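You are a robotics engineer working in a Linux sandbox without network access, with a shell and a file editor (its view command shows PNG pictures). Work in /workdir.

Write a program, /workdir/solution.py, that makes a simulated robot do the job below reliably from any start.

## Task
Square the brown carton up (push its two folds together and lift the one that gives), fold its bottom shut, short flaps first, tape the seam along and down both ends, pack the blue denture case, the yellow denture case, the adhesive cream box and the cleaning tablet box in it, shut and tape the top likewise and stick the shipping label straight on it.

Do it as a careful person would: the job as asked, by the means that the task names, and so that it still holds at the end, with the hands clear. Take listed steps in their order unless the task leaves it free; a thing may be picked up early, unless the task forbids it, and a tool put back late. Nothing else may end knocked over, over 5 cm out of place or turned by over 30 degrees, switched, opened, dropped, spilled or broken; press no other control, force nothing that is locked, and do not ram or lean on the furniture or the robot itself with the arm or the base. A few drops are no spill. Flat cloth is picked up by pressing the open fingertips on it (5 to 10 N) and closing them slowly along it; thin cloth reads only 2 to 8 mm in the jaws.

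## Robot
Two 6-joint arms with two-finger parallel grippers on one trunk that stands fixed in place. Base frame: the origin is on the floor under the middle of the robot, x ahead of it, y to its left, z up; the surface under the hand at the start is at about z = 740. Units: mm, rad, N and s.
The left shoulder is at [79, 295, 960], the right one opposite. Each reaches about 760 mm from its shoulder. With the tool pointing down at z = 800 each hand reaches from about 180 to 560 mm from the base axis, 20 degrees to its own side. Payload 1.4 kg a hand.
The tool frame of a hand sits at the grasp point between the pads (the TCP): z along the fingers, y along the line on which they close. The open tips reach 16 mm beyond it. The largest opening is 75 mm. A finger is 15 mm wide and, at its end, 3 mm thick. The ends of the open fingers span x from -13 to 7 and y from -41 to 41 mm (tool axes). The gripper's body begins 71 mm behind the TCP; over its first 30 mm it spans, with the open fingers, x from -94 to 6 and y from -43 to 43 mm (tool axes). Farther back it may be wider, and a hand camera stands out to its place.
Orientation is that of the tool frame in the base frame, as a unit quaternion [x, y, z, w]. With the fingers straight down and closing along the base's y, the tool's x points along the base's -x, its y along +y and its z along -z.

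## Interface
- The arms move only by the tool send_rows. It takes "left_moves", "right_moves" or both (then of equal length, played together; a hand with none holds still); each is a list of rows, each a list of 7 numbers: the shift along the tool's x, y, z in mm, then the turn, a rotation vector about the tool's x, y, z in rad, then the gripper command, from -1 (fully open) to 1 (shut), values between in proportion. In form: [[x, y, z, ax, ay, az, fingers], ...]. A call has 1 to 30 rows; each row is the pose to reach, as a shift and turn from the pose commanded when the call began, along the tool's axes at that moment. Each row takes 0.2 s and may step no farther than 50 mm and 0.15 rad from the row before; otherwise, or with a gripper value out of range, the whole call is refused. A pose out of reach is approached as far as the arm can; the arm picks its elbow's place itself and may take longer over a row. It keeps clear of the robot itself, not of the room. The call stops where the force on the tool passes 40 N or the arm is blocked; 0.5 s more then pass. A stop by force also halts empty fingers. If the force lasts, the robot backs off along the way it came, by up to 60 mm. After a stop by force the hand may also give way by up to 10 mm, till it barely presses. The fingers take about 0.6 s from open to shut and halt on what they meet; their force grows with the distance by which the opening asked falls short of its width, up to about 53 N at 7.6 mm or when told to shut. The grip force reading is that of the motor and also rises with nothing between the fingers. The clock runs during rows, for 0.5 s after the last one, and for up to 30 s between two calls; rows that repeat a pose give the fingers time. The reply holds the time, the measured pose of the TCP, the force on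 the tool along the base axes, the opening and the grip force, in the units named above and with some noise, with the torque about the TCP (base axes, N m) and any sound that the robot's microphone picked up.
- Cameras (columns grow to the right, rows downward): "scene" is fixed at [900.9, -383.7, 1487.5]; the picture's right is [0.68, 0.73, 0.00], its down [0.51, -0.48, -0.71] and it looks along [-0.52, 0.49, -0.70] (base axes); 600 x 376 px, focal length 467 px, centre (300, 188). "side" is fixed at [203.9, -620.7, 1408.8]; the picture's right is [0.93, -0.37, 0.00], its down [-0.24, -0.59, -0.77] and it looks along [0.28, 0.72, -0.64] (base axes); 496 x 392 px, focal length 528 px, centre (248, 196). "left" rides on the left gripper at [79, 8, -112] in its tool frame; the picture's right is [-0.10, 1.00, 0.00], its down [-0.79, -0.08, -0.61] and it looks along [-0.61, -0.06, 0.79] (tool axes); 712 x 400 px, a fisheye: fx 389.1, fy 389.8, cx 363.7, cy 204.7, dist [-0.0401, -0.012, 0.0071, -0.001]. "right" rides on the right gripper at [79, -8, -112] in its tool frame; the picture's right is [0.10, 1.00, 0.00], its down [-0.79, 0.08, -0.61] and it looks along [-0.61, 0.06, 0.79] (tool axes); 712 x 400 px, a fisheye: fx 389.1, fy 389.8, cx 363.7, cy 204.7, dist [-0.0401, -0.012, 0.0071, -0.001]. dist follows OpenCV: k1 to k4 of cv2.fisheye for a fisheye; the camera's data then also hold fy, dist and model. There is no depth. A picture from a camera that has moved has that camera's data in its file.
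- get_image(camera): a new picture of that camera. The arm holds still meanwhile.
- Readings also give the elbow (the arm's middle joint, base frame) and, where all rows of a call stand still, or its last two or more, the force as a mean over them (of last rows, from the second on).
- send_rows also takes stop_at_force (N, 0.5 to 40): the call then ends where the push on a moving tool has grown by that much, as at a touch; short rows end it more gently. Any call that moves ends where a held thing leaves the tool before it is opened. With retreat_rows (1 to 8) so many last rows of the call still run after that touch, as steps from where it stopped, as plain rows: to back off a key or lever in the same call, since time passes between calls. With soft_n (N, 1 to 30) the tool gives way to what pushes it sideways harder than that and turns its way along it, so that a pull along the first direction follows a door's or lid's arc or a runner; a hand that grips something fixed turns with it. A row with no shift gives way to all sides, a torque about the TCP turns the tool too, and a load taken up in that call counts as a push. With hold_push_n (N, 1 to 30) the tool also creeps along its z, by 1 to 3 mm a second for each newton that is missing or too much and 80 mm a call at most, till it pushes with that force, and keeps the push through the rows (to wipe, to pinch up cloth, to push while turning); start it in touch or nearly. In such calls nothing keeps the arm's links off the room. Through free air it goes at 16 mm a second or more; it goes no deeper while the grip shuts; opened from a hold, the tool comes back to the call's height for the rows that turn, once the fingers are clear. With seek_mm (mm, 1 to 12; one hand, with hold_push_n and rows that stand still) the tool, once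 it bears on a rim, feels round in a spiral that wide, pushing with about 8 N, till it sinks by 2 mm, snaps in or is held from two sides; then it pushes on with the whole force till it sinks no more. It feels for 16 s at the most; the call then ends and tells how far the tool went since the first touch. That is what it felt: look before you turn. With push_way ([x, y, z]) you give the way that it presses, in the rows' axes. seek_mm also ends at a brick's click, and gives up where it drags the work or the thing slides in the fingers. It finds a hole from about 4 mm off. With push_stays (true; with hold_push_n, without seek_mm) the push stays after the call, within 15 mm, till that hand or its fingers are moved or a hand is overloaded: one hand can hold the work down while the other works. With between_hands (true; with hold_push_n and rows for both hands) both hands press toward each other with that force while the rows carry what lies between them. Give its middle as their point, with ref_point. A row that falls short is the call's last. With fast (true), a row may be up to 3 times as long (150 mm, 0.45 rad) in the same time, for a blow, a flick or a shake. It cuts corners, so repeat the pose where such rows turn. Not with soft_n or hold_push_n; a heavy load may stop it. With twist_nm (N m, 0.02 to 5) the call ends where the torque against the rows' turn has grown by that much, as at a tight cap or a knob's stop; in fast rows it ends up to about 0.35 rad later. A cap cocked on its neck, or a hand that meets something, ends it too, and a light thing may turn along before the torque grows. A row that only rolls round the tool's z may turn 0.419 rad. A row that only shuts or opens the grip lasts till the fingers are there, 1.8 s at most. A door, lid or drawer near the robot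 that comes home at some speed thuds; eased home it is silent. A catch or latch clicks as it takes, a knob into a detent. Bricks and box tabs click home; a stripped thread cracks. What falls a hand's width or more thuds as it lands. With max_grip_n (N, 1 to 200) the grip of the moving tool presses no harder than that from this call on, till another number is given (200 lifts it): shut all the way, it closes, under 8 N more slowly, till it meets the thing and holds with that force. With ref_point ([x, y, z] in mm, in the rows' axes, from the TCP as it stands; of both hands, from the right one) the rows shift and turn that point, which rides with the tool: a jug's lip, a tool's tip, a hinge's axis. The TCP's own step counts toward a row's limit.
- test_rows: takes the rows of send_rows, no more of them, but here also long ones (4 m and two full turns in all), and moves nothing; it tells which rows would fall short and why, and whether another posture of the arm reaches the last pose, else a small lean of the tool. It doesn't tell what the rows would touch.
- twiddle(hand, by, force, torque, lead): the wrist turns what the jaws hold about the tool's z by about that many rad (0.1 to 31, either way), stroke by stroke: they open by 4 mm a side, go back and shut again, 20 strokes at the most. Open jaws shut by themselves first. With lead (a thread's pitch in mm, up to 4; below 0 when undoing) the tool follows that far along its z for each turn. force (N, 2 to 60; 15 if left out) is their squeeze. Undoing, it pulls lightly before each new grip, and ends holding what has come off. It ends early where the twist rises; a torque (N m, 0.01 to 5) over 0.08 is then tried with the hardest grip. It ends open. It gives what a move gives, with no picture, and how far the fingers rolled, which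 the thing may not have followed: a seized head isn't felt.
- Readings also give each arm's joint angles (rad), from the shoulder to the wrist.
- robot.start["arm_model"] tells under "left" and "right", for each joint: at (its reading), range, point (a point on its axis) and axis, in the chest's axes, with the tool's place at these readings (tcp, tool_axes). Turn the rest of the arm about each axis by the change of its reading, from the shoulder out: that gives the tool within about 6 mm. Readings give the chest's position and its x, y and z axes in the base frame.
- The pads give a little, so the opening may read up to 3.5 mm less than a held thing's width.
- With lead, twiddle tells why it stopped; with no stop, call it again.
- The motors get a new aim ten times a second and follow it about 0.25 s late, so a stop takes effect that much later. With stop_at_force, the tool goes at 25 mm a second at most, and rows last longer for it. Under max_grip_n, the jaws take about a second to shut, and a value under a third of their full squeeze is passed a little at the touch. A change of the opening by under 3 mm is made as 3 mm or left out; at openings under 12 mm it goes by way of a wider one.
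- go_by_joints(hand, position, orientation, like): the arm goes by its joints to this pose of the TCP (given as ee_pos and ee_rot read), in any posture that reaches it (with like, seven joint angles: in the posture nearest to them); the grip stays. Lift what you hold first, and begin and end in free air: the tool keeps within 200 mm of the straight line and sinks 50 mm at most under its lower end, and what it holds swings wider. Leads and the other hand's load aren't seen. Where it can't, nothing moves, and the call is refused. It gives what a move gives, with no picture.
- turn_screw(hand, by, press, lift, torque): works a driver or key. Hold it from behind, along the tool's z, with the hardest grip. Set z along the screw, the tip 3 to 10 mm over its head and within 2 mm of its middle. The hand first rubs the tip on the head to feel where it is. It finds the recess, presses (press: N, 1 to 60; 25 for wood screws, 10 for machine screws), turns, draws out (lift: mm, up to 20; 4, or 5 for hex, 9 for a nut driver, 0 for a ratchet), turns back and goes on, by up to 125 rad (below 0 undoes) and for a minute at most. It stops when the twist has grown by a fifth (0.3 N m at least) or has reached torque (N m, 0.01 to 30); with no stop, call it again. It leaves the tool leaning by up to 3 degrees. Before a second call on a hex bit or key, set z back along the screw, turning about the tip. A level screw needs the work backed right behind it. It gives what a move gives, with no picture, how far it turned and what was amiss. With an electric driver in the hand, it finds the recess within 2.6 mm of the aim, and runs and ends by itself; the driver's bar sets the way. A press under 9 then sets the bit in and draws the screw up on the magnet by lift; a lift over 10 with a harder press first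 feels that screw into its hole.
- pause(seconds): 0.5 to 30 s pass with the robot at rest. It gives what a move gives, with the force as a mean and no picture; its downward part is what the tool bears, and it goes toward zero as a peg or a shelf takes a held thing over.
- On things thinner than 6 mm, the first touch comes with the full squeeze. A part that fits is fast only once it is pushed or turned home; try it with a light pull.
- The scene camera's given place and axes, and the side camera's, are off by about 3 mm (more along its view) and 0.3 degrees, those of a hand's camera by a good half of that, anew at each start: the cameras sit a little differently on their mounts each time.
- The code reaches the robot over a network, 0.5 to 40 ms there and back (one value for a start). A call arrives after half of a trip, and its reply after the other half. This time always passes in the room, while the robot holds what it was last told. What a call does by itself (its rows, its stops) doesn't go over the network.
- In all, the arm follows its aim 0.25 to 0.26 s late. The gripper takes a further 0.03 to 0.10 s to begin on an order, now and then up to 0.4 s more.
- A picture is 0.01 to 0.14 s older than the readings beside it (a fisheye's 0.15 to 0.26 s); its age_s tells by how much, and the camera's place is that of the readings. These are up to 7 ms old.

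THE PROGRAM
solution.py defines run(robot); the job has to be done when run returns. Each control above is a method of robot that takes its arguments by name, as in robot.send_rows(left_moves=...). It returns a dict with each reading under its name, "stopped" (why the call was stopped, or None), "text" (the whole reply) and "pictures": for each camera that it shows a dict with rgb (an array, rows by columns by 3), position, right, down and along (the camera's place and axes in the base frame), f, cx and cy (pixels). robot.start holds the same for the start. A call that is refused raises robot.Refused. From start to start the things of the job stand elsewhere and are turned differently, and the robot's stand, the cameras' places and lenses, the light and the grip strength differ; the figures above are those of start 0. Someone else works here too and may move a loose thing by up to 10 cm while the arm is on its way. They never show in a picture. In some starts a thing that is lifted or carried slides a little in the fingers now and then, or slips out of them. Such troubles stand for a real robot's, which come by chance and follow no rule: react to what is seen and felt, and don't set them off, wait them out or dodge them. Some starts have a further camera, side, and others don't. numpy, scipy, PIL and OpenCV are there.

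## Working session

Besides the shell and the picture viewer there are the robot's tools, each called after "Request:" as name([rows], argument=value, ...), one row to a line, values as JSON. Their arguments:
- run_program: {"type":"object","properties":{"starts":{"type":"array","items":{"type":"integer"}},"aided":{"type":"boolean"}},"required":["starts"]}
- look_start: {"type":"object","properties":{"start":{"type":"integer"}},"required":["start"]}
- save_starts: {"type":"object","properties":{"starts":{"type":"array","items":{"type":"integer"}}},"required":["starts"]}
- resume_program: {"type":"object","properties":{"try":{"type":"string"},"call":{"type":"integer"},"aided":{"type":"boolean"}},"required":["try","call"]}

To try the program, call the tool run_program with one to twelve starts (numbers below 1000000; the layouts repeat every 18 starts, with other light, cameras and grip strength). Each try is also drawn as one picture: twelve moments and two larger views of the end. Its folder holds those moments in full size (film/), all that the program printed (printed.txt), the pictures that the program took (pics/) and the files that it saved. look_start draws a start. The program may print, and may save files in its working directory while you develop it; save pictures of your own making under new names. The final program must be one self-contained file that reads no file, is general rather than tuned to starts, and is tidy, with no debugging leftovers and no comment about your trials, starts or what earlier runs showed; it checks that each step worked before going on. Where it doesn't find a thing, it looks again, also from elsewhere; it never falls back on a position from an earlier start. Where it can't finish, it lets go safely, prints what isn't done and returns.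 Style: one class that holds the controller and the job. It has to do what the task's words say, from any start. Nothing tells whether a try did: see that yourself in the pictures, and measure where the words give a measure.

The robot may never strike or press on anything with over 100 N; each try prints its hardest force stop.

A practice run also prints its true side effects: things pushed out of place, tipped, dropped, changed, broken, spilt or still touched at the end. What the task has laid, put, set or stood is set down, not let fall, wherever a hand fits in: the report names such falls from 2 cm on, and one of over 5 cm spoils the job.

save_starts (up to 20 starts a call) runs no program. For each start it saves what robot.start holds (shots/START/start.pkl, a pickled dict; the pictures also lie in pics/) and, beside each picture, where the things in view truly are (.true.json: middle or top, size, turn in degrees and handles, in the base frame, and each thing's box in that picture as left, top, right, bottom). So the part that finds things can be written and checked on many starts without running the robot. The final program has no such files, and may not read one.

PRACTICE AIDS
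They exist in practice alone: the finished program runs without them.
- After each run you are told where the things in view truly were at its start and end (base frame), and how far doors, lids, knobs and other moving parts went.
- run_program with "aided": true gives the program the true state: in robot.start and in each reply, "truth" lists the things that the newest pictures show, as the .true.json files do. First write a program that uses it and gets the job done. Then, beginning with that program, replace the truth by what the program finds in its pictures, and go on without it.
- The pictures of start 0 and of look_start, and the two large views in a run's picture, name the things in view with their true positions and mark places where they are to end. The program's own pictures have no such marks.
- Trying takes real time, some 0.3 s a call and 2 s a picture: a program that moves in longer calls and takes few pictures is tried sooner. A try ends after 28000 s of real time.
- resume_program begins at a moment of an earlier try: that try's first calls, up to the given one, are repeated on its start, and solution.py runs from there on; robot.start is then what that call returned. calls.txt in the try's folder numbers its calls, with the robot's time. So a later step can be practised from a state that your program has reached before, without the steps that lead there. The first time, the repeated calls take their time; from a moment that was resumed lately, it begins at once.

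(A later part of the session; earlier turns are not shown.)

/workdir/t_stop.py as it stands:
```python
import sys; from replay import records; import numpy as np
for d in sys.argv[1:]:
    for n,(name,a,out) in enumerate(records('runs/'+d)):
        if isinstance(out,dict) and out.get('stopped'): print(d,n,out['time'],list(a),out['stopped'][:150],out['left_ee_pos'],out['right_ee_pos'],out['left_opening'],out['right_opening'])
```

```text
truly, at the start (base frame, mm): blue denture case middle [607.0, 268.0, 758.0], turned -48.0 degrees; brown carton inside top [363.0, 169.0, 813.0], turned -82.0 degrees; yellow denture case middle [635.0, 147.0, 758.0], turned -91.0 degrees; adhesive cream box middle [548.0, -145.0, 752.0], turned 93.0 degrees; cleaning tablet box middle [643.0, 51.0, 757.0], turned 2.0 degrees; shipping label middle [632.0, -140.0, 815.0], turned -106.0 degrees; brown carton left bottom flap middle [322.0, 189.0, 748.0], turned to 0.0 degrees (shut 90.0, open 0.0); brown carton left wall middle [401.0, 200.0, 748.0], turned to 2.0 degrees (shut 90.0, open 0.0); brown carton front bottom flap middle [322.0, 164.0, 742.0], turned to 0.0 degrees (shut 90.0, open 0.0); brown carton left top flap middle [480.0, 211.0, 748.0], turned to 0.0 degrees (shut 90.0, open 0.0); brown carton front top flap middle [488.0, 186.0, 742.0], turned to 0.0 degrees (shut 90.0, open 0.0); brown carton back bottom flap middle [340.0, 25.0, 751.0], turned to 0.0 degrees (shut 90.0, open 0.0); brown carton back wall middle [424.0, 36.0, 751.0], turned to 178.0 degrees (shut 90.0, open 0.0); brown carton right bottom flap middle [348.0, 1.0, 744.0], turned to -0.0 degrees (shut 90.0, open 0.0); brown carton right wall middle [427.0, 11.0, 744.0], turned to 2.0 degrees (shut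 90.0, open 0.0); brown carton back top flap middle [507.0, 48.0, 751.0], turned to 0.0 degrees (shut 90.0, open 0.0)
truly, at the end (base frame, mm): brown carton middle [398.0, 105.0, 790.0], turned 26.0 degrees; shipping label middle [431.0, 40.0, 840.0], turned -65.0 degrees; brown carton front top flap middle [413.0, 73.0, 838.0], turned to 90.3 degrees (shut 90.0, open 0.0); red tape gun middle [502.0, 452.0, 769.0], turned 9.0 degrees; brown carton right top flap middle [485.0, 68.0, 834.0], turned to 89.9 degrees (shut 90.0, open 0.0); brown carton right wall middle [517.0, 84.0, 790.0], turned to 89.4 degrees (shut 90.0, open 0.0); brown carton left top flap middle [375.0, 14.0, 834.0], turned to 89.9 degrees (shut 90.0, open 0.0); brown carton back top flap middle [446.0, 9.0, 838.0], turned to 90.3 degrees (shut 90.0, open 0.0); brown carton left wall middle [343.0, -2.0, 790.0], turned to 89.4 degrees (shut 90.0, open 0.0); brown carton back wall middle [462.0, -23.0, 790.0], turned to 90.6 degrees (shut 90.0, open 0.0); door lever middle [92.0, 557.0, 1021.0], turned to -0.0 degrees (shut 0.0, open 40.0); carton leaflet middle [802.0, 237.0, 873.0], turned -88.0 degrees
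truly, parts that move: brown carton left bottom flap turns from 90 (shut) to 0 (open) degrees: 0 at the start, 0 to 125.4 on the way, 89.7 at the end; brown carton left wall turns from 90 (shut) to 0 (open) degrees: 2 at the start, 2 to 135 on the way, 89.4 at the end; brown carton front bottom flap turns from 90 (shut) to 0 (open) degrees: 0 at the start, -40.7 to 90.3 on the way, 90 at the end; brown carton left top flap turns from 90 (shut) to 0 (open) degrees: 0 at the start, 0 to 119 on the way, 89.9 at the end; brown carton front top flap turns from 90 (shut) to 0 (open) degrees: 0 at the start, -40.8 to 90.3 on the way, 90.3 at the end; brown carton back bottom flap turns from 90 (shut) to 0 (open) degrees: 0 at the start, -40.6 to 90 on the way, 90 at the end; brown carton back wall turns from 90 (shut) to 0 (open) degrees: 178 at the start, 45 to 178 on the way, 90.6 at the end; brown carton right bottom flap turns from 90 (shut) to 0 (open) degrees: -0 at the start, -0 to 124.5 on the way, 89.7 at the end

start 323: the program ran to its end; ended at 1662 s after 1138 calls; force stops 0; side effects: none; picture: runs/107_start323/film.png
truly, at the start (base frame, mm): blue denture case middle [625.0, 80.0, 758.0], turned -92.0 degrees; brown carton inside top [392.0, 59.0, 813.0], turned -104.0 degrees; yellow denture case middle [598.0, -28.0, 758.0], turned -99.0 degrees; adhesive cream box middle [460.0, -283.0, 752.0], turned 50.0 degrees; cleaning tablet box middle [593.0, -128.0, 757.0], turned -82.0 degrees; shipping label middle [568.0, -305.0, 815.0], turned -94.0 degrees; brown carton right bottom flap middle [316.0, -92.0, 744.0], turned to -0.0 degrees (shut 90.0, open 0.0); brown carton back bottom flap middle [318.0, -67.0, 751.0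], turned to 0.0 degrees (shut 90.0, open 0.0); brown carton right wall middle [394.0, -111.0, 744.0], turned to 2.0 degrees (shut 90.0, open 0.0); brown carton back wall middle [400.0, -87.0, 751.0], turned to 178.0 degrees (shut 90.0, open 0.0); brown carton right top flap middle [471.0, -130.0, 744.0], turned to -0.0 degrees (shut 90.0, open 0.0); brown carton back top flap middle [481.0, -107.0, 751.0], turned to 0.0 degrees (shut 90.0, open 0.0); brown carton left bottom flap middle [362.0, 93.0, 748.0], turned to 0.0 degrees (shut 90.0, open 0.0); brown carton front bottom flap middle [352.0, 69.0, 742.0], turned to 0.0 degrees (shut 90.0, open 0.0); brown carton left wall middle [439.0, 73.0, 748.0], turned to 2.0 degrees (shut 90.0, open 0.0); brown carton front top flap middle [515.0, 29.0, 742.0], turned to 0.0 degrees (shut 90.0, open 0.0)
truly, at the end (base frame, mm): brown carton middle [380.0, 30.0, 790.0], turned 23.0 degrees; shipping label middle [405.0, -35.0, 840.0], turned -66.0 degrees; brown carton front top flap middle [394.0, -3.0, 838.0], turned to 90.3 degrees (shut 90.0, open 0.0); brown carton right top flap middle [465.0, -12.0, 834.0], turned to 89.9 degrees (shut 90.0, open 0.0); brown carton left top flap middle [352.0, -60.0, 834.0], turned to 89.9 degrees (shut 90.0, open 0.0); brown carton back top flap middle [423.0, -69.0, 838.0], turned to 89.6 degrees (shut 90.0, open 0.0); red tape gun middle [483.0, 259.0, 769.0], turned -1.0 degrees; brown carton right wall middle [497.0, 3.0, 790.0], turned to 89.8 degrees (shut 90.0, open 0.0); brown carton left wall middle [320.0, -74.0, 790.0], turned to 89.8 degrees (shut 90.0, open 0.0); brown carton back wall middle [437.0, -102.0, 790.0], turned to 90.2 degrees (shut 90.0, open 0.0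); door lever middle [127.0, 467.0, 1021.0], turned to -0.0 degrees (shut 0.0, open 40.0); carton leaflet middle [770.0, 32.0, 873.0], turned -95.0 degrees
truly, parts that move: brown carton right bottom flap turns from 90 (shut) to 0 (open) degrees: -0 at the start, -0 to 123 on the way, 89.7 at the end; brown carton back bottom flap turns from 90 (shut) to 0 (open) degrees: 0 at the start, -40.3 to 90 on the way, 90 at the end; brown carton right wall turns from 90 (shut) to 0 (open) degrees: 2 at the start, 2 to 135 on the way, 89.8 at the end; brown carton back wall turns from 90 (shut) to 0 (open) degrees: 178 at the start, 45 to 178 on the way, 90.2 at the end; brown carton right top flap turns from 90 (shut) to 0 (open) degrees: -0 at the start, -0 to 125.7 on the way, 89.9 at the end; brown carton back top flap turns from 90 (shut) to 0 (open) degrees: 0 at the start, -41.2 to 89.6 on the way, 89.6 at the end; brown carton left bottom flap turns from 90 (shut) to 0 (open) degrees: 0 at the start, 0 to 124.1 on the way, 89.7 at the end; brown carton front bottom flap turns from 90 (shut) to 0 (open) degrees: 0 at the start, -41.1 to 90.3 on the way, 90 at the end

start 308: the program ran to its end; ended at 1427 s after 1037 calls; force stops 0; side effects: none; picture: runs/107_start308/film.png
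truly, at the start (base frame, mm): blue denture case middle [592.0, 206.0, 758.0], turned -112.0 degrees; brown carton inside top [325.0, 122.0, 813.0], turned -102.0 degrees; yellow denture case middle [577.0, 57.0, 758.0], turned -8.0 degrees; adhesive cream box middle [374.0, -207.0, 752.0], turned 148.0 degrees; cleaning tablet box middle [511.0, -46.0, 757.0], turned -92.0 degrees; shipping label middle [535.0, -207.0, 815.0], turned -126.0 degrees; brown carton left bottom flap middle [293.0, 154.0, 748.0], turned to 0.0 degrees (shut 90.0, open 0.0); brown carton left wall middle [371.0, 138.0, 748.0], turned to 2.0 degrees (shut 90.0, open 0.0); brown carton front bottom flap middle [284.0, 130.0, 742.0], turned to 0.0 degrees (shut 90.0, open 0.0); brown carton left top flap middle [449.0, 122.0, 748.0], turned to 0.0 degrees (shut 90.0, open 0.0); brown carton front top flap middle [448.0, 96.0, 742.0], turned to 0.0 degrees (shut 90.0, open 0.0); red tape gun middle [461.0, 373.0, 769.0], turned 3.0 degrees; brown carton back bottom flap middle [255.0, -7.0, 751.0], turned to 0.0 degrees (shut 90.0, open 0.0); brown carton back wall middle [337.0, -24.0, 751.0], turned to 178.0 degrees (shut 90.0, open 0.0); brown carton right bottom flap middle [254.0, -32.0, 744.0], turned to -0.0 degrees (shut 90.0, open 0.0); brown carton back top flap middle [419.0, -41.0, 751.0], turned to 0.0 degrees (shut 90.0, open 0.0)
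truly, at the end (base frame, mm): brown carton middle [367.0, 103.0, 790.0], turned 26.0 degrees; shipping label middle [407.0, 37.0, 840.0], turned -64.0 degrees; brown carton front top flap middle [382.0, 71.0, 838.0], turned to 90.2 degrees (shut 90.0, open 0.0); brown carton right top flap middle [454.0, 65.0, 834.0], turned to 89.8 degrees (shut 90.0, open 0.0); brown carton right wall middle [486.0, 80.0, 790.0], turned to 89.7 degrees (shut 90.0, open 0.0); brown carton back top flap middle [414.0, 6.0, 838.0], turned to 90.0 degrees (shut 90.0, open 0.0); brown carton left top flap middle [343.0, 12.0, 834.0], turned to 89.8 degrees (shut 90.0, open 0.0); red tape gun middle [459.0, 375.0, 769.0], turned 2.0 degrees; brown carton left wall middle [311.0, -4.0, 790.0], turned to 89.7 degrees (shut 90.0, open 0.0); brown carton back wall middle [430.0, -26.0, 790.0], turned to 90.3 degrees (shut 90.0, open 0.0); door lever middle [77.0, 525.0, 1021.0], turned to -0.0 degrees (shut 0.0, open 40.0); carton leaflet middle [751.0, 124.0, 873.0], turned -94.0 degrees
truly, parts that move: brown carton left bottom flap turns from 90 (shut) to 0 (open) degrees: 0 at the start, 0 to 122.3 on the way, 89.7 at the end; brown carton left wall turns from 90 (shut) to 0 (open) degrees: 2 at the start, 2 to 135 on the way, 89.7 at the end; brown carton front bottom flap turns from 90 (shut) to 0 (open) degrees: 0 at the start, -39.7 to 90.3 on the way, 90.1 at the end; brown carton left top flap turns from 90 (shut) to 0 (open) degrees: 0 at the start, 0 to 120.8 on the way, 89.8 at the end; brown carton front top flap turns from 90 (shut) to 0 (open) degrees: 0 at the start, -41.5 to 90.3 on the way, 90.2 at the end; brown carton back bottom flap turns from 90 (shut) to 0 (open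) degrees: 0 at the start, -45.6 to 89.2 on the way, 89.2 at the end; brown carton back wall turns from 90 (shut) to 0 (open) degrees: 178 at the start, 45 to 178 on the way, 90.3 at the end; brown carton right bottom flap turns from 90 (shut) to 0 (open) degrees: -0 at the start, -0 to 129.2 on the way, 89.7 at the end
```

```bash
cd /workdir; ls; ls runs | tail -15; ls -la runs/107_start309
```

```text
__pycache__
b.sh
bench.pkl
c.sh
cal.pkl
d.sh
dbg.txt
dev.py
dg.py
dry
dry.sh
dry_old
ds.sh
e.py
e.sh
e0.py
e1.py
e10.py
e11.py
e12.py
e13.py
e14.py
e15.py
e2.py
e3.py
e4.py
e5.py
e6.py
e7.py
e8.py
e9.py
ed.py
f
f1.py
f2.py
fake.py
final.py
final.sh
g.sh
kin.py
lay.py
lib.py
m.sh
mont.py
mv.py
o1.txt
o2.txt
okbad.pkl
p.sh
pics
plot.py
r.sh
rec.py
replay.py
runs
shots
solution.py
src
start0
states.pkl
t.py
t_a.py
t_arm.py
t_b.py
t_ba.py
t_ba2.py
t_ba3.py
t_ba4.py
t_ba5.py
t_ba6.py
t_ba7.py
t_ba8.py
t_ba9.py
t_bad.py
t_bench.py
t_body.py
t_body2.py
t_body3.py
t_bw.py
t_cal.py
t_cal2.py
t_cam.py
t_col.py
t_dk.py
t_dry.py
t_e.py
t_el.py
t_f.py
t_first.py
t_fix.py
t_flatq.py
t_fr.py
t_fr2.py
t_fr3.py
t_fw.py
t_grip.py
t_gs.py
t_gun.py
t_hold.py
t_ik.py
t_j.py
t_kp.py
t_lab.py
t_lay.py
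t_lo.py
t_loc.py
t_n.py
t_ov.py
t_own.py
t_p2.py
t_pack.py
t_pi.py
t_pic.py
t_pk.py
t_pnp.py
t_reach.py
t_rec.py
t_rect.py
t_rip.py
t_ro.py
t_sq.py
t_st.py
t_stop.py
t_tape.py
t_tape2.py
t_tk.py
t_tp.py
t_tr.py
t_tu.py
t_turn.py
t_v.py
t_w.py
t_why.py
t_wm.py
t_x.py
t_z.py
v
wrap.py
x0.py
x1.py
x2.py
x2h.py
x3.py
x4.py
x4h.py
x5.py
x6.py
x7.py
x8.py
z.py
104_start304
105_start298
106_start303
107_start307
107_start308
107_start309
107_start310
107_start314
107_start315
107_start318
107_start319
107_start321
107_start323
107_start336
107_start339
total 71044
drwxr-xr-x   4 agent agent     4096 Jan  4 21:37 .
drwxr-xr-x 257 agent agent    12288 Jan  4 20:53 ..
-rw-r--r--   1 agent agent    19443 Jan  1  1970 calls.txt
drwxr-xr-x   2 agent agent     4096 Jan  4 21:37 film
-rw-r--r--   1 agent agent  1633095 Jan  1  1970 film.png
drwxr-xr-x   2 agent agent    20480 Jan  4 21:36 pics
-rw-r--r--   1 agent agent      113 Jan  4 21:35 printed.txt
-rw-r--r--   1 agent agent 70922545 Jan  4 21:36 rec.pkl
-rw-r--r--   1 agent agent   114882 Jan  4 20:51 solution.py
```

```bash
cd /workdir; cat runs/107_start309/printed.txt | tail -30; python3 t_stop.py 107_start339; wc -l f/*
```

```text
Not done, as the cleaning tablet box isn't found: packing it, shutting and taping its top, sticking the label on
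107_start339 173 249.0 ['left_moves'] stopped in row 1 (left hand): the force on the tool passed its limit at 40 N (the readings are from after the stop); the commanded pose is now the mea [289.7, 382.5, 768.8] [274.0, -90.4, 1019.2] 21.8 74.7
107_start339 799 1141.2 ['left_moves', 'max_grip_n'] stopped in row 3 (left hand): the force on the tool passed its limit at 40 N (the readings are from after the stop); the commanded pose is now the mea [301.4, 375.9, 769.4] [410.0, 83.5, 865.5] 22.0 14.6
   273 f/00_head.py
   256 f/05_things.py
   134 f/10_see.py
   313 f/20_arm.py
   177 f/30_look.py
   128 f/35_find.py
   192 f/40_square.py
   252 f/50_close.py
    70 f/55_turn.py
   190 f/60_gun.py
   166 f/70_pack.py
   103 f/80_label.py
    56 f/85_job.py
    32 f/dev0.py
    82 f/dev1.py
  2424 total
```

```bash
cd /workdir
export OMP_NUM_THREADS=1; (timeout 560 python3 replay.py src/dev_107.py runs/107_start309 > /tmp/rp309.txt 2>&1 &) ; timeout 560 python3 replay.py src/dev_107.py runs/107_start339 > /tmp/rp339.txt 2>&1; tail -3 /tmp/rp309.txt /tmp/rp339.txt
```

```text
tail: option used in invalid context -- 3
```

```bash
cd /workdir; cat f/35_find.py f/70_pack.py
```

```text
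    def get_bearings(self):
        """Looks the table over, learns from the pictures how the arms are off, and finds everything."""
        self.things, views = {}, self.look(*HANDS, "scene")
        self.balance(views)
        x, y, yaw = self.find("carton", flat_panels, views)
        flat = self.fit("carton", flat_panels, (x, y, wrap(yaw, 180)), (25, 25, 8), views)[0]
        bench = self.find_bench(views, flat + (24, 14, -5), (35, 40, 20))
        self.things["clutter"], views = [within(self.bench, (vec(100, 0, 0), EYE, vec(260, 420, 80)))], []
        for hand in HANDS:
            self.watch(OTHER[hand], self.on_top(0, -230 * SIDE[hand]))
            views += self.survey(hand)
        self.calibrate(views)
        self.goal = {hand: self.pose(hand) for hand in HANDS}
        self.watch("right", self.on_top(0, -230))
        del self.things["clutter"]
        fixed = self.look(*self.offset)
        self.balance(views + fixed)
        flat, quality = self.fit("carton", flat_panels, flat, (35, 35, 8), views)
        say("flat q%d" % (100 * quality))  #DEV
        if quality < FAINT:
            raise RuntimeError("the carton isn't found")
        for view in fixed:
            seen, quality = self.fit("carton", flat_panels, flat, (20, 20, 0), [view])
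            self.offset[view["camera"]] = (flat - seen) * (quality > SEEN and size(flat - seen) < 25)
            say("offset", view["camera"], flat - seen, "%.2f" % quality)  #DEV
        self.find_bench(views[::2], bench, (35, 40, 12))
        TRUTH.update(EVER)  #DEV
        unseen = [name for name in ("label", "gun", *GOODS) if not self.spot(name, views)]
        self.carton_home = level(*flat)
        self.put_carton(lying(self.carton_home, 2))
        self.judge("carton", 1)  #DEV
        for name in unseen:
            with contextlib.suppress(RuntimeError):
                self.seek(name)

    def on_top(self, u, v):
        return self.bench[0] + self.bench[1] @ vec(u, v, 0)

    def on_bench(self, spheres):
        """How far the spheres stay behind the table's near edge."""
        return ((spheres[0] - self.bench[0]) @ self.bench[1][:, 0]).min((-1, -2)) - BENCH_EDGE

    def best_fit(self, name, model, guesses, spans, views):
        """The first good fit near one of the guesses or, failing that, wherever the thing shows best."""
        anywhere = ((*self.find(name, lambda *place: model(*place, *guess[3:]), views), *guess[3:])
                    for guess in guesses)
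        fits = []
        for guess in itertools.chain(guesses, anywhere):
            fits.append(self.fit(name, model, guess, spans, views))
            if fits[-1][1] > WELL_SEEN and len(fits) >= len(guesses):
                break
        return max(fits, key=lambda found: found[1])

    def spot(self, name, views):
        """Notes where a loose thing lies; tells whether it is seen."""
        def pose(x, y, yaw):
            return level(x, y, yaw, TABLE + SHAPES[name][1])

        known, spans = placing(self.at.get(name, self.bench)), (15, 15, 60 if name in GOODS else 20)
        (x, y, yaw), quality = self.best_fit(name, lambda *place: shape(name, pose(*place)), [known], spans, views)
        if quality > GLIMPSED or name not in self.at:
            self.put(name, pose(x, y, known[2] + wrap(yaw - known[2], 360 if name == "gun" else 180)))
        self.judge(name, quality)  #DEV
        return quality > GLIMPSED

    def spot_carton(self, views):
        """Notes how the carton stands or lies, with its shear and its upper flaps; tells whether it is seen."""
        states = [(self.at["carton"], self.shear), *self.maybe]
        stances = np.array([pose[1] for pose, _ in states])
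        ends = vec(*(49 + 70 * cos(flaps.min()) for flaps in (self.lower, self.upper))).clip(51)

        def pose(x, y, yaw, state, shear):
            axes = stances[np.int32(state)]
            half = vec(98.5, 3.5 + 70 * cos(shear), ends[np.int32(axes[..., 2, 2] < 0)])
            return vec(x, y, TABLE + (abs(axes[..., 2, :]) * half).sum(-1)), turn(EZ, wrap(yaw, 180)) @ axes

        def model(*state):
            return panels(pose(*state[:5]), state[4], state[5:], self.lower)

        guesses = [(*place[:2], 0, state, shear, *self.upper) for state, ((place, _), shear) in enumerate(states)]
        spans = 25, 25, 12, 0, 20, *[25 * (stances[0, 2, 2] > 0.9)] * 4
        found, quality = self.best_fit("carton", model, guesses, spans, views)
        if quality > SEEN:
            self.shear, self.maybe = found[4] if found[4] > -82 else -88, []
            self.put_carton(pose(*found[:4], self.shear), found[5:])
        self.judge("carton", quality)  #DEV
        return quality > SEEN

    def seek(self, name):
        """Looks for the thing with the free hands, where it is expected and then over the whole table."""
        free = [hand for hand in HANDS if not self.push[hand][0].any() and not self.held[hand]]
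        for target, far in (self.at[name][0], 400), *((self.on_top(60, v), 500) for v in (0, -200, 200)):
            for hand in sorted(free, key=lambda hand: SIDE[hand] * (self.goal[hand][0] - target)[1]):
                self.watch(hand, target, far=far)
            views = self.look()
            if self.spot_carton(views) if name == "carton" else self.spot(name, views):
                return views
        raise RuntimeError(f"the {name} isn't found")

    def approach(self, name, plan):
        """Brings a hand to the start of a plan for a loose thing, anew if that has moved.
        Gives the plan, with its path set by a last look."""
        for _ in range(5):
            before, (hand, opening, path, *rest) = self.at[name], plan()
            self.make_way(hand, path)
            self.travel(hand, row(path, 0), opening)
            if not self.spot(name, self.look(hand)):
                self.seek(name)
            if apart(before, self.at[name]) < 16:
                if apart(self.goal[hand], row(path, 0)) > 5:
                    self.travel(hand, row(path, 0), opening)
                return hand, within(self.at[name], within(inverse(before), path)), *rest
        raise RuntimeError(f"the {name} doesn't stay in its place")

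    def insist(self, attempt, done, trouble, tries=3):
        """Makes the attempt and looks at the carton, until it is done."""
        while not done():
            if not tries:
                raise RuntimeError(trouble)
            self.stage(trouble)  #DEV
            attempt()
            self.seek("carton")
            tries -= 1

    def check_grip(self, *hands):
        if min(self.now[hand + "_opening"] for hand in hands) < 1.2:
            raise RuntimeError("a flap isn't in the jaws")

    # Packing

    def plan_taking(self, name, room, freedom, rest, *bounds):
        """The best way to pick a box up, with that freedom of the grip, and to do the rest. rest gives its room to
        spare, its liking and its paths. Gives the room to spare, the hand, its opening, its path, and rest's paths."""
        box, plans = within(self.at[name], HULLS[name][0]), []
        half, wide = box[2], min(75, 2 * box[2][1] + 14 + freedom[3])
        for hand, facing, flip in itertools.product(HANDS, (0, 180), (0, 180)):
            def plan(along, lean, tilt, twist, *way):
                grip = tool_at(vec(along, 0, half[2] - 12 - abs(tilt) * half[1] / 90), turn(EY, lean) @ frame(-EZ, EY))
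                path = within((box[0], box[1] @ turn(EZ, facing + twist) @ turn(EX, tilt)), grip)
                path = shifted(withdrawn(path, vec(60, 14, 0, 20)), times(vec(0, 0, 0, 45), EZ))
                arm = self.spheres(hand, path, wide)
                own = least(self.gaps(arm, room, table=TABLE - 5).min(-1) - 3,
                            3 * box_gap(arm, box)[:, 1:3].min((-1, -2)) - 9, 12)
                spare, liking, *more = rest(hand, arm, grip, flip, tilt, *way)
                cost = abs(along) / 8 + abs(lean) / 20 + abs(tilt) / 4 + abs(twist) / 6
                return own + spare + liking - cost[:, 0], least(own, spare), path, *more

            if size((box[0] - vec(60, 300 * SIDE[hand], 0))[:2]) < 760:
                rival, grips = max([-10] + [other[0] for other in plans]), [(-most, most) for most in freedom]
                way, best = search(lambda *way: plan(*way)[0], *grips, *bounds, crowd=64, rounds=16, rival=rival)
                _, (spare,), *paths = plan(*way[:, None, None])
                plans.append((best, spare, hand, wide, *((places[0], axes[0]) for places, axes in map(rows, paths))))
                if getattr(self, "loud", 0): say("    ", hand, facing, flip, way.round(), best, spare)  #DEV
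        if not plans:
            raise RuntimeError(f"the {name} is out of reach")
        return max(plans, key=lambda plan: plan[0])[1:]

    def setting_room(self, hand, name, grip, laid, boxes):
        """The room to spare for a box that goes along a path, and for the hand that holds it."""
        arm = self.spheres(hand, within(laid, grip), GOODS[name][1] + 8)
        return least(3 * self.gaps(arm, boxes, table=TABLE - 5).min(-1) - 3,
                     clearance(outline(laid, GOODS[name] / 2, 2), boxes) + 4, 12)

    def plan_packing(self, name):
        carton, (*slot, yaw, play), half, out = self.at["carton"], SLOTS[name], GOODS[name] / 2, np.linspace(0, 1, 6)
        boxes = self.room(name, "carton") + walls(carton)

        def rest(hand, _arm, grip, flip, _slant, tilt, pitch, slide, *entry):
            axes = turn(EZ, yaw + flip) @ spin(vec(tilt * (1 - out / 2), pitch, 0))
            low = np.maximum(apply(np.abs(axes), half)[..., 2] + 2, half[2] + (16 if slot[2] < -40 else 8))
            places = times(1 - out, vec(*slot) + times(slide, turn(EZ, yaw)[:, 0])) + times(out, vec(*entry, 135))
            laid = within(carton, (places + times(low, EZ), axes))
            return self.setting_room(hand, name, grip, laid, boxes), 0, within(laid, grip), laid

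        bounds = (-27, 27), (-10, 10), (-play, play), (-50, 50), (-30, 30)
        return self.plan_taking(name, self.room(name), NEAT_GRIP, rest, *bounds)

    def plan_fetching(self, name):
        """A way to set a box down where a hand can take it from straight above."""
        room, half = self.room(name), GOODS[name] / 2

        def rest(hand, _arm, grip, flip, tilt, u, v, yaw):
            places = within(self.bench, (vec(u, v, vec(2, 60)), EYE))[0]
            laid = resting(places, turn(EZ, yaw + flip) @ turn(EX, tilt / 2), half)
            above = laid[0][:, :1], leaning(0, 0, yaw + vec(0, 180))
            ease = np.max([self.gaps(self.spheres(either, above, 75), room, table=0) for either in HANDS], (0, 2))
            spare = least(self.setting_room(hand, name, grip, laid, [grown(box, 12) for box in room]),
                          self.on_bench(outline(laid, half, 2)))
            return spare, least(ease, 25), within(laid, grip), laid

        return self.plan_taking(name, room, LOOSE_GRIP, rest, (-120, 150), (-340, 300), (-110, 110))

    def packing_place(self, name):
        """A place for the open carton that leaves a hand room to take that box, and lets it reach in."""
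        *slot, twist, _ = SLOTS[name]

        def rest(hand, arm, grip, flip, _tilt, x, y, yaw):
            place, axes = level(x, y, yaw, self.at["carton"][0][2]), turn(EZ, twist + flip)
            laid = within(place, (slot + times(vec(30, 165), EZ), axes @ turn(EX, np.clip(slot @ axes[:, 1], -22, 22))))
            reach = self.spheres(hand, within(laid, (grip[0], frame(-EZ, EY))))[2].min(-1).clip(-20, 10)
            spare = least(self.carton_room(x, y, yaw), clearance(arm, [grown(body(place, 118), vec(0, 18, 12))]), 20)
            cost = np.hypot(x - 340, y - 50) / 15 + abs(yaw - 39) / 4 + apart(place, self.at["carton"]) / 15
            return spare, reach - 10 - cost[:, 0], place

        bounds = (290, 480), (-160, 300), (10, 70)
        return row(self.plan_taking(name, self.room(name, "carton"), LOOSE_GRIP, rest, *bounds)[-1], 0)

    def plan_box(self, name, needed):
        """The way into the carton if it has the needed room, else perhaps one to a better place; and which of them
        it is. The carton is moved first where that helps."""
        spare, *plan = self.plan_packing(name)
        say("plan", name, plan[0], spare)  #DEV
        if spare < 5:
            self.bring_carton(self.packing_place(name))
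            self.open_wide()
            spare, *plan = self.plan_packing(name)
            say("plan", name, plan[0], spare)  #DEV
        if spare < needed:
            easier, *other = self.plan_fetching(name)
            say("fetch", other[0], easier)  #DEV
            if easier > max(spare + 2, -16):
                return *other, False
        if spare < -12:
            raise RuntimeError(f"there is no room to take the {name}")
        return *plan, True

    def carry(self, name, needed):
        """Takes a box into the carton, or to a better place. Tells whether it was let go in the carton."""
        hand, taking, setting, laid, packing = self.approach(name, lambda: self.plan_box(name, needed))
        upper = np.arange(len(setting[0]) // 2, len(setting[0]))
        self.make_way(hand, row(setting, [-1, 0]))
        self.follow(20, **{hand: withdrawn(row(taking, 2), vec(55, 22))})
        self.move(5, **{hand: row(taking, 2)})
        for near in 0, 5, 8:
            self.settle(hand, rounds=int(self.behind(hand) > near))
        self.show("at " + name, hand[0], self.at[name])  #DEV
        if self.behind(hand) > 12 or not GOODS[name][2] - 6 < self.jaws(hand, 0, max_grip_n=12) < GOODS[name][1] + 12:
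            say("MISSED", self.now[hand + "_opening"])  #DEV
            self.jaws(hand, 75, max_grip_n=200)
            self.move(**{hand: row(taking, 0)})
            return False
        say("width", self.now[hand + "_opening"])  #DEV
        self.hold(hand, name, within(inverse(row(setting, 0)), row(laid, 0)))
        self.move(8, **{hand: row(taking, 3)})
        if self.grips(hand):
            self.travel(hand, row(setting, -1))
        arrived = self.grips(hand)
        if arrived:
            self.settle(hand, rounds=1)
            down = self.follow(30, **{hand: row(setting, upper[::-1])}) and self.move(9, **{hand: row(setting, 0)})
            if not down or self.behind(hand) > 22 - 2 * needed:
                self.move(12, **{hand: row(setting, upper)})
                raise RuntimeError(f"the {name} doesn't go down")
            self.settle(hand, rounds=int(3 < self.behind(hand) < 14))
            self.show("down", hand[0], self.at["carton"])  #DEV
            self.peek(hand); say("     item", (EVER[name]["centre"] - row(laid, 0)[0]) @ self.at["carton"][1], EVER[name]["tilt"])  #DEV
            self.at[name] = level(*placing(row(laid, 0)), TABLE + SHAPES[name][1])
            self.jaws(hand, GOODS[name][1] + (8 if packing else 16))
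            self.move(12, **{hand: setting})
        self.hold(hand, None)
        self.jaws(hand, GOODS[name][1] + 16, max_grip_n=200)
        return arrived and packing

    def spot_inside(self, name, views):
        """Where a box best shows in the carton, in the carton's axes, and how well."""
        x, y, under, yaw, _ = SLOTS[name]

        def pose(*place):
            return level(*place, under + SHAPES[name][1])

        def model(*place):
            return shape(name, within(self.at["carton"], pose(*place)))

        place, quality = self.fit(name, model, (x, y, yaw), (45, 35, 40), views, walls(self.at["carton"]))
        say("     in", place, "q%d" % (100 * quality))  #DEV
        return pose(*place), quality

    def pack(self):
        """The easiest of the three lower boxes goes in first; the last box lies on them."""
        self.open_wide()
        demands = {name: [-12, -12, -6, -3, 0, 3] for name in GOODS}
        while waiting := [name for name in GOODS if name not in self.load]:
            name = waiting[0] if len(waiting) < 3 else max(waiting[:-1], key=lambda name: self.plan_packing(name)[0])
            if not demands[name]:
                raise RuntimeError(f"the {name} can't be taken")
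            self.stage(name)  #DEV
            packed = self.carry(name, demands[name].pop())
            pose, quality = self.spot_inside(name, self.seek("carton"))
            if packed or quality > SEEN:
                self.load[name], self.things[name] = pose, []
            else:
                self.seek(name)
            say("  inside", *(((EVER[n]["centre"] - self.at["carton"][0]) @ self.at["carton"][1]).round() for n in self.load), [round(EVER[n]["tilt"]) for n in self.load])  #DEV
```

View /workdir/runs/107_start309/film.png

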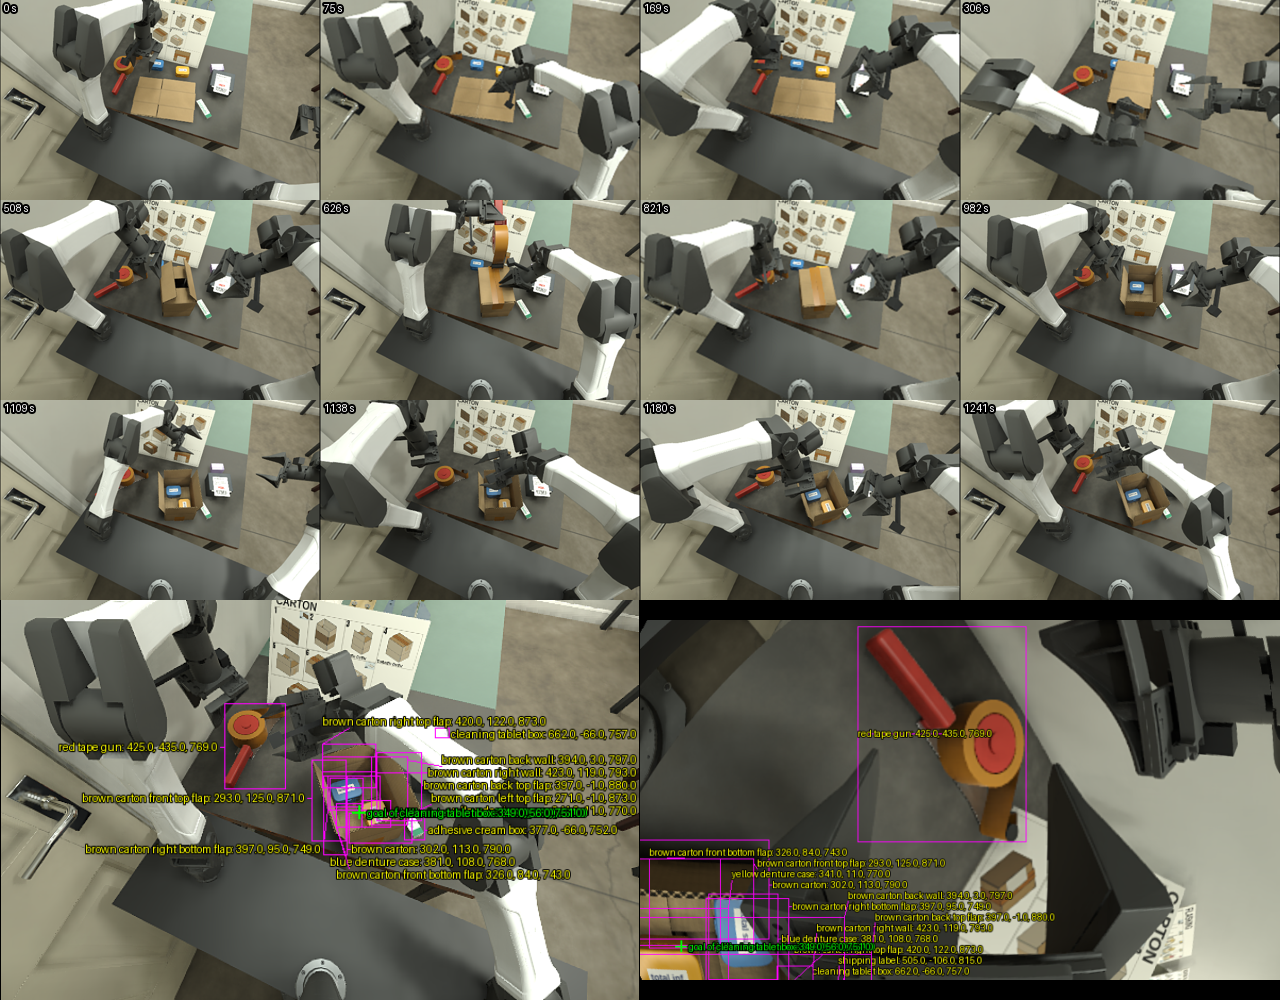

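```bash
cd /workdir; tail -n 3 /tmp/rp309.txt; tail -n 3 /tmp/rp339.txt; grep -n -i "tablet" runs/107_start309/dbg.txt | head -40; tail -n 60 runs/107_start309/dbg.txt | cut -c1-220
```

```text
Not done, as the cleaning tablet box isn't found: packing it, shutting and taping its top, sticking the label on
107_start309 same 898 calls, worst 0 left 0
107_start339 same 1028 calls, worst 0 left 0
219:STAGE 750 1033s cleaning tablet box
220:plan cleaning tablet box right -1.0
226:plan cleaning tablet box right -5.2
229:plan cleaning tablet box left -47.0
230:plan cleaning tablet box left -47.0
233:781 at cleaning tablet box |l [-8. 13.  9.] e [ 1. 13.  7.] 3 F [ 4. -3. -6.]
241:STAGE 818 1137s TROUBLE the cleaning tablet box isn't found
244:STAGE 827 1148s cleaning tablet box
245:plan cleaning tablet box left -45.7
251:plan cleaning tablet box left -46.0
253:STAGE 844 1170s TROUBLE there is no room to take the cleaning tablet box
256:STAGE 853 1179s cleaning tablet box
257:plan cleaning tablet box left -46.2
258:plan cleaning tablet box left -46.2
260:STAGE 853 1179s TROUBLE there is no room to take the cleaning tablet box
263:STAGE 862 1191s cleaning tablet box
264:plan cleaning tablet box left -46.2
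265:plan cleaning tablet box left -46.2
267:STAGE 862 1191s TROUBLE there is no room to take the cleaning tablet box
268:STAGE 864 1198s FAILED the cleaning tablet box isn't found
     item [-360.9   82.2 -783. ] 0
  seen 750 carton q87
     in [-35.  -34.4   0. ] q74
  inside [-393.   53. -791.] [-393.   53. -791.] [0, 0]
STAGE 750 1033s cleaning tablet box
plan cleaning tablet box right -1.0
STAGE 750 1033s the carton doesn't get to its place
set [360.3  70.8  23.7] left 25.0
755 gripped |l [365. 149. 871.] e [ 0.  0. -1.] 1 F [0. 1. 3.]
758 set |l [326. 149. 871.] e [ 0.  2. -2.] 1 F [ 0. -1.  2.]
  seen 767 carton q92
plan cleaning tablet box right -5.2
fetch right 2.4
  seen 770 cleani q69
plan cleaning tablet box left -47.0
plan cleaning tablet box left -47.0
fetch left -12.1
  seen 774 cleani q90
781 at cleaning tablet box |l [-8. 13.  9.] e [ 1. 13.  7.] 3 F [ 4. -3. -6.]
MISSED 74.4
  seen 790 carton q89
     in [-61.6  -8.7 -34.8] q2
  seen 797 cleani q49
  seen 804 cleani q51
  seen 811 cleani q41
  seen 818 cleani q51
STAGE 818 1137s TROUBLE the cleaning tablet box isn't found
  seen 827 carton q89
  seen 827 gun q95
STAGE 827 1148s cleaning tablet box
plan cleaning tablet box left -45.7
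STAGE 827 1148s the carton doesn't get to its place
set [347.   54.5  39.2] left 25.0
832 gripped |l [327. 148. 871.] e [-1.  0. -1.] 0 F [0. 2. 3.]
835 set |l [293. 122. 869.] e [-1.  2. -3.] 1 F [0. 0. 2.]
  seen 844 carton q87
plan cleaning tablet box left -46.0
fetch left -19.5
STAGE 844 1170s TROUBLE there is no room to take the cleaning tablet box
  seen 853 carton q88
  seen 853 gun q94
STAGE 853 1179s cleaning tablet box
plan cleaning tablet box left -46.2
plan cleaning tablet box left -46.2
fetch left -17.9
STAGE 853 1179s TROUBLE there is no room to take the cleaning tablet box
  seen 862 carton q87
  seen 862 gun q94
STAGE 862 1191s cleaning tablet box
plan cleaning tablet box left -46.2
plan cleaning tablet box left -46.2
fetch left -18.1
STAGE 862 1191s TROUBLE there is no room to take the cleaning tablet box
STAGE 864 1198s FAILED the cleaning tablet box isn't found
STAGE 864 1198s return gun
  seen 867 gun q91
872 at gun |l [-64. -16. -18.] e [ 0.  0. -1.] 0 F [1. 0. 2.]
TEXT 889 left hand out of reach, approached as far as the arm can: row 1 (row 1: the arm can't take that pose from this posture; short by 0.0 mm and 0.052 rad)
  seen 898 gun q96
STAGE 898 1240s END
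```

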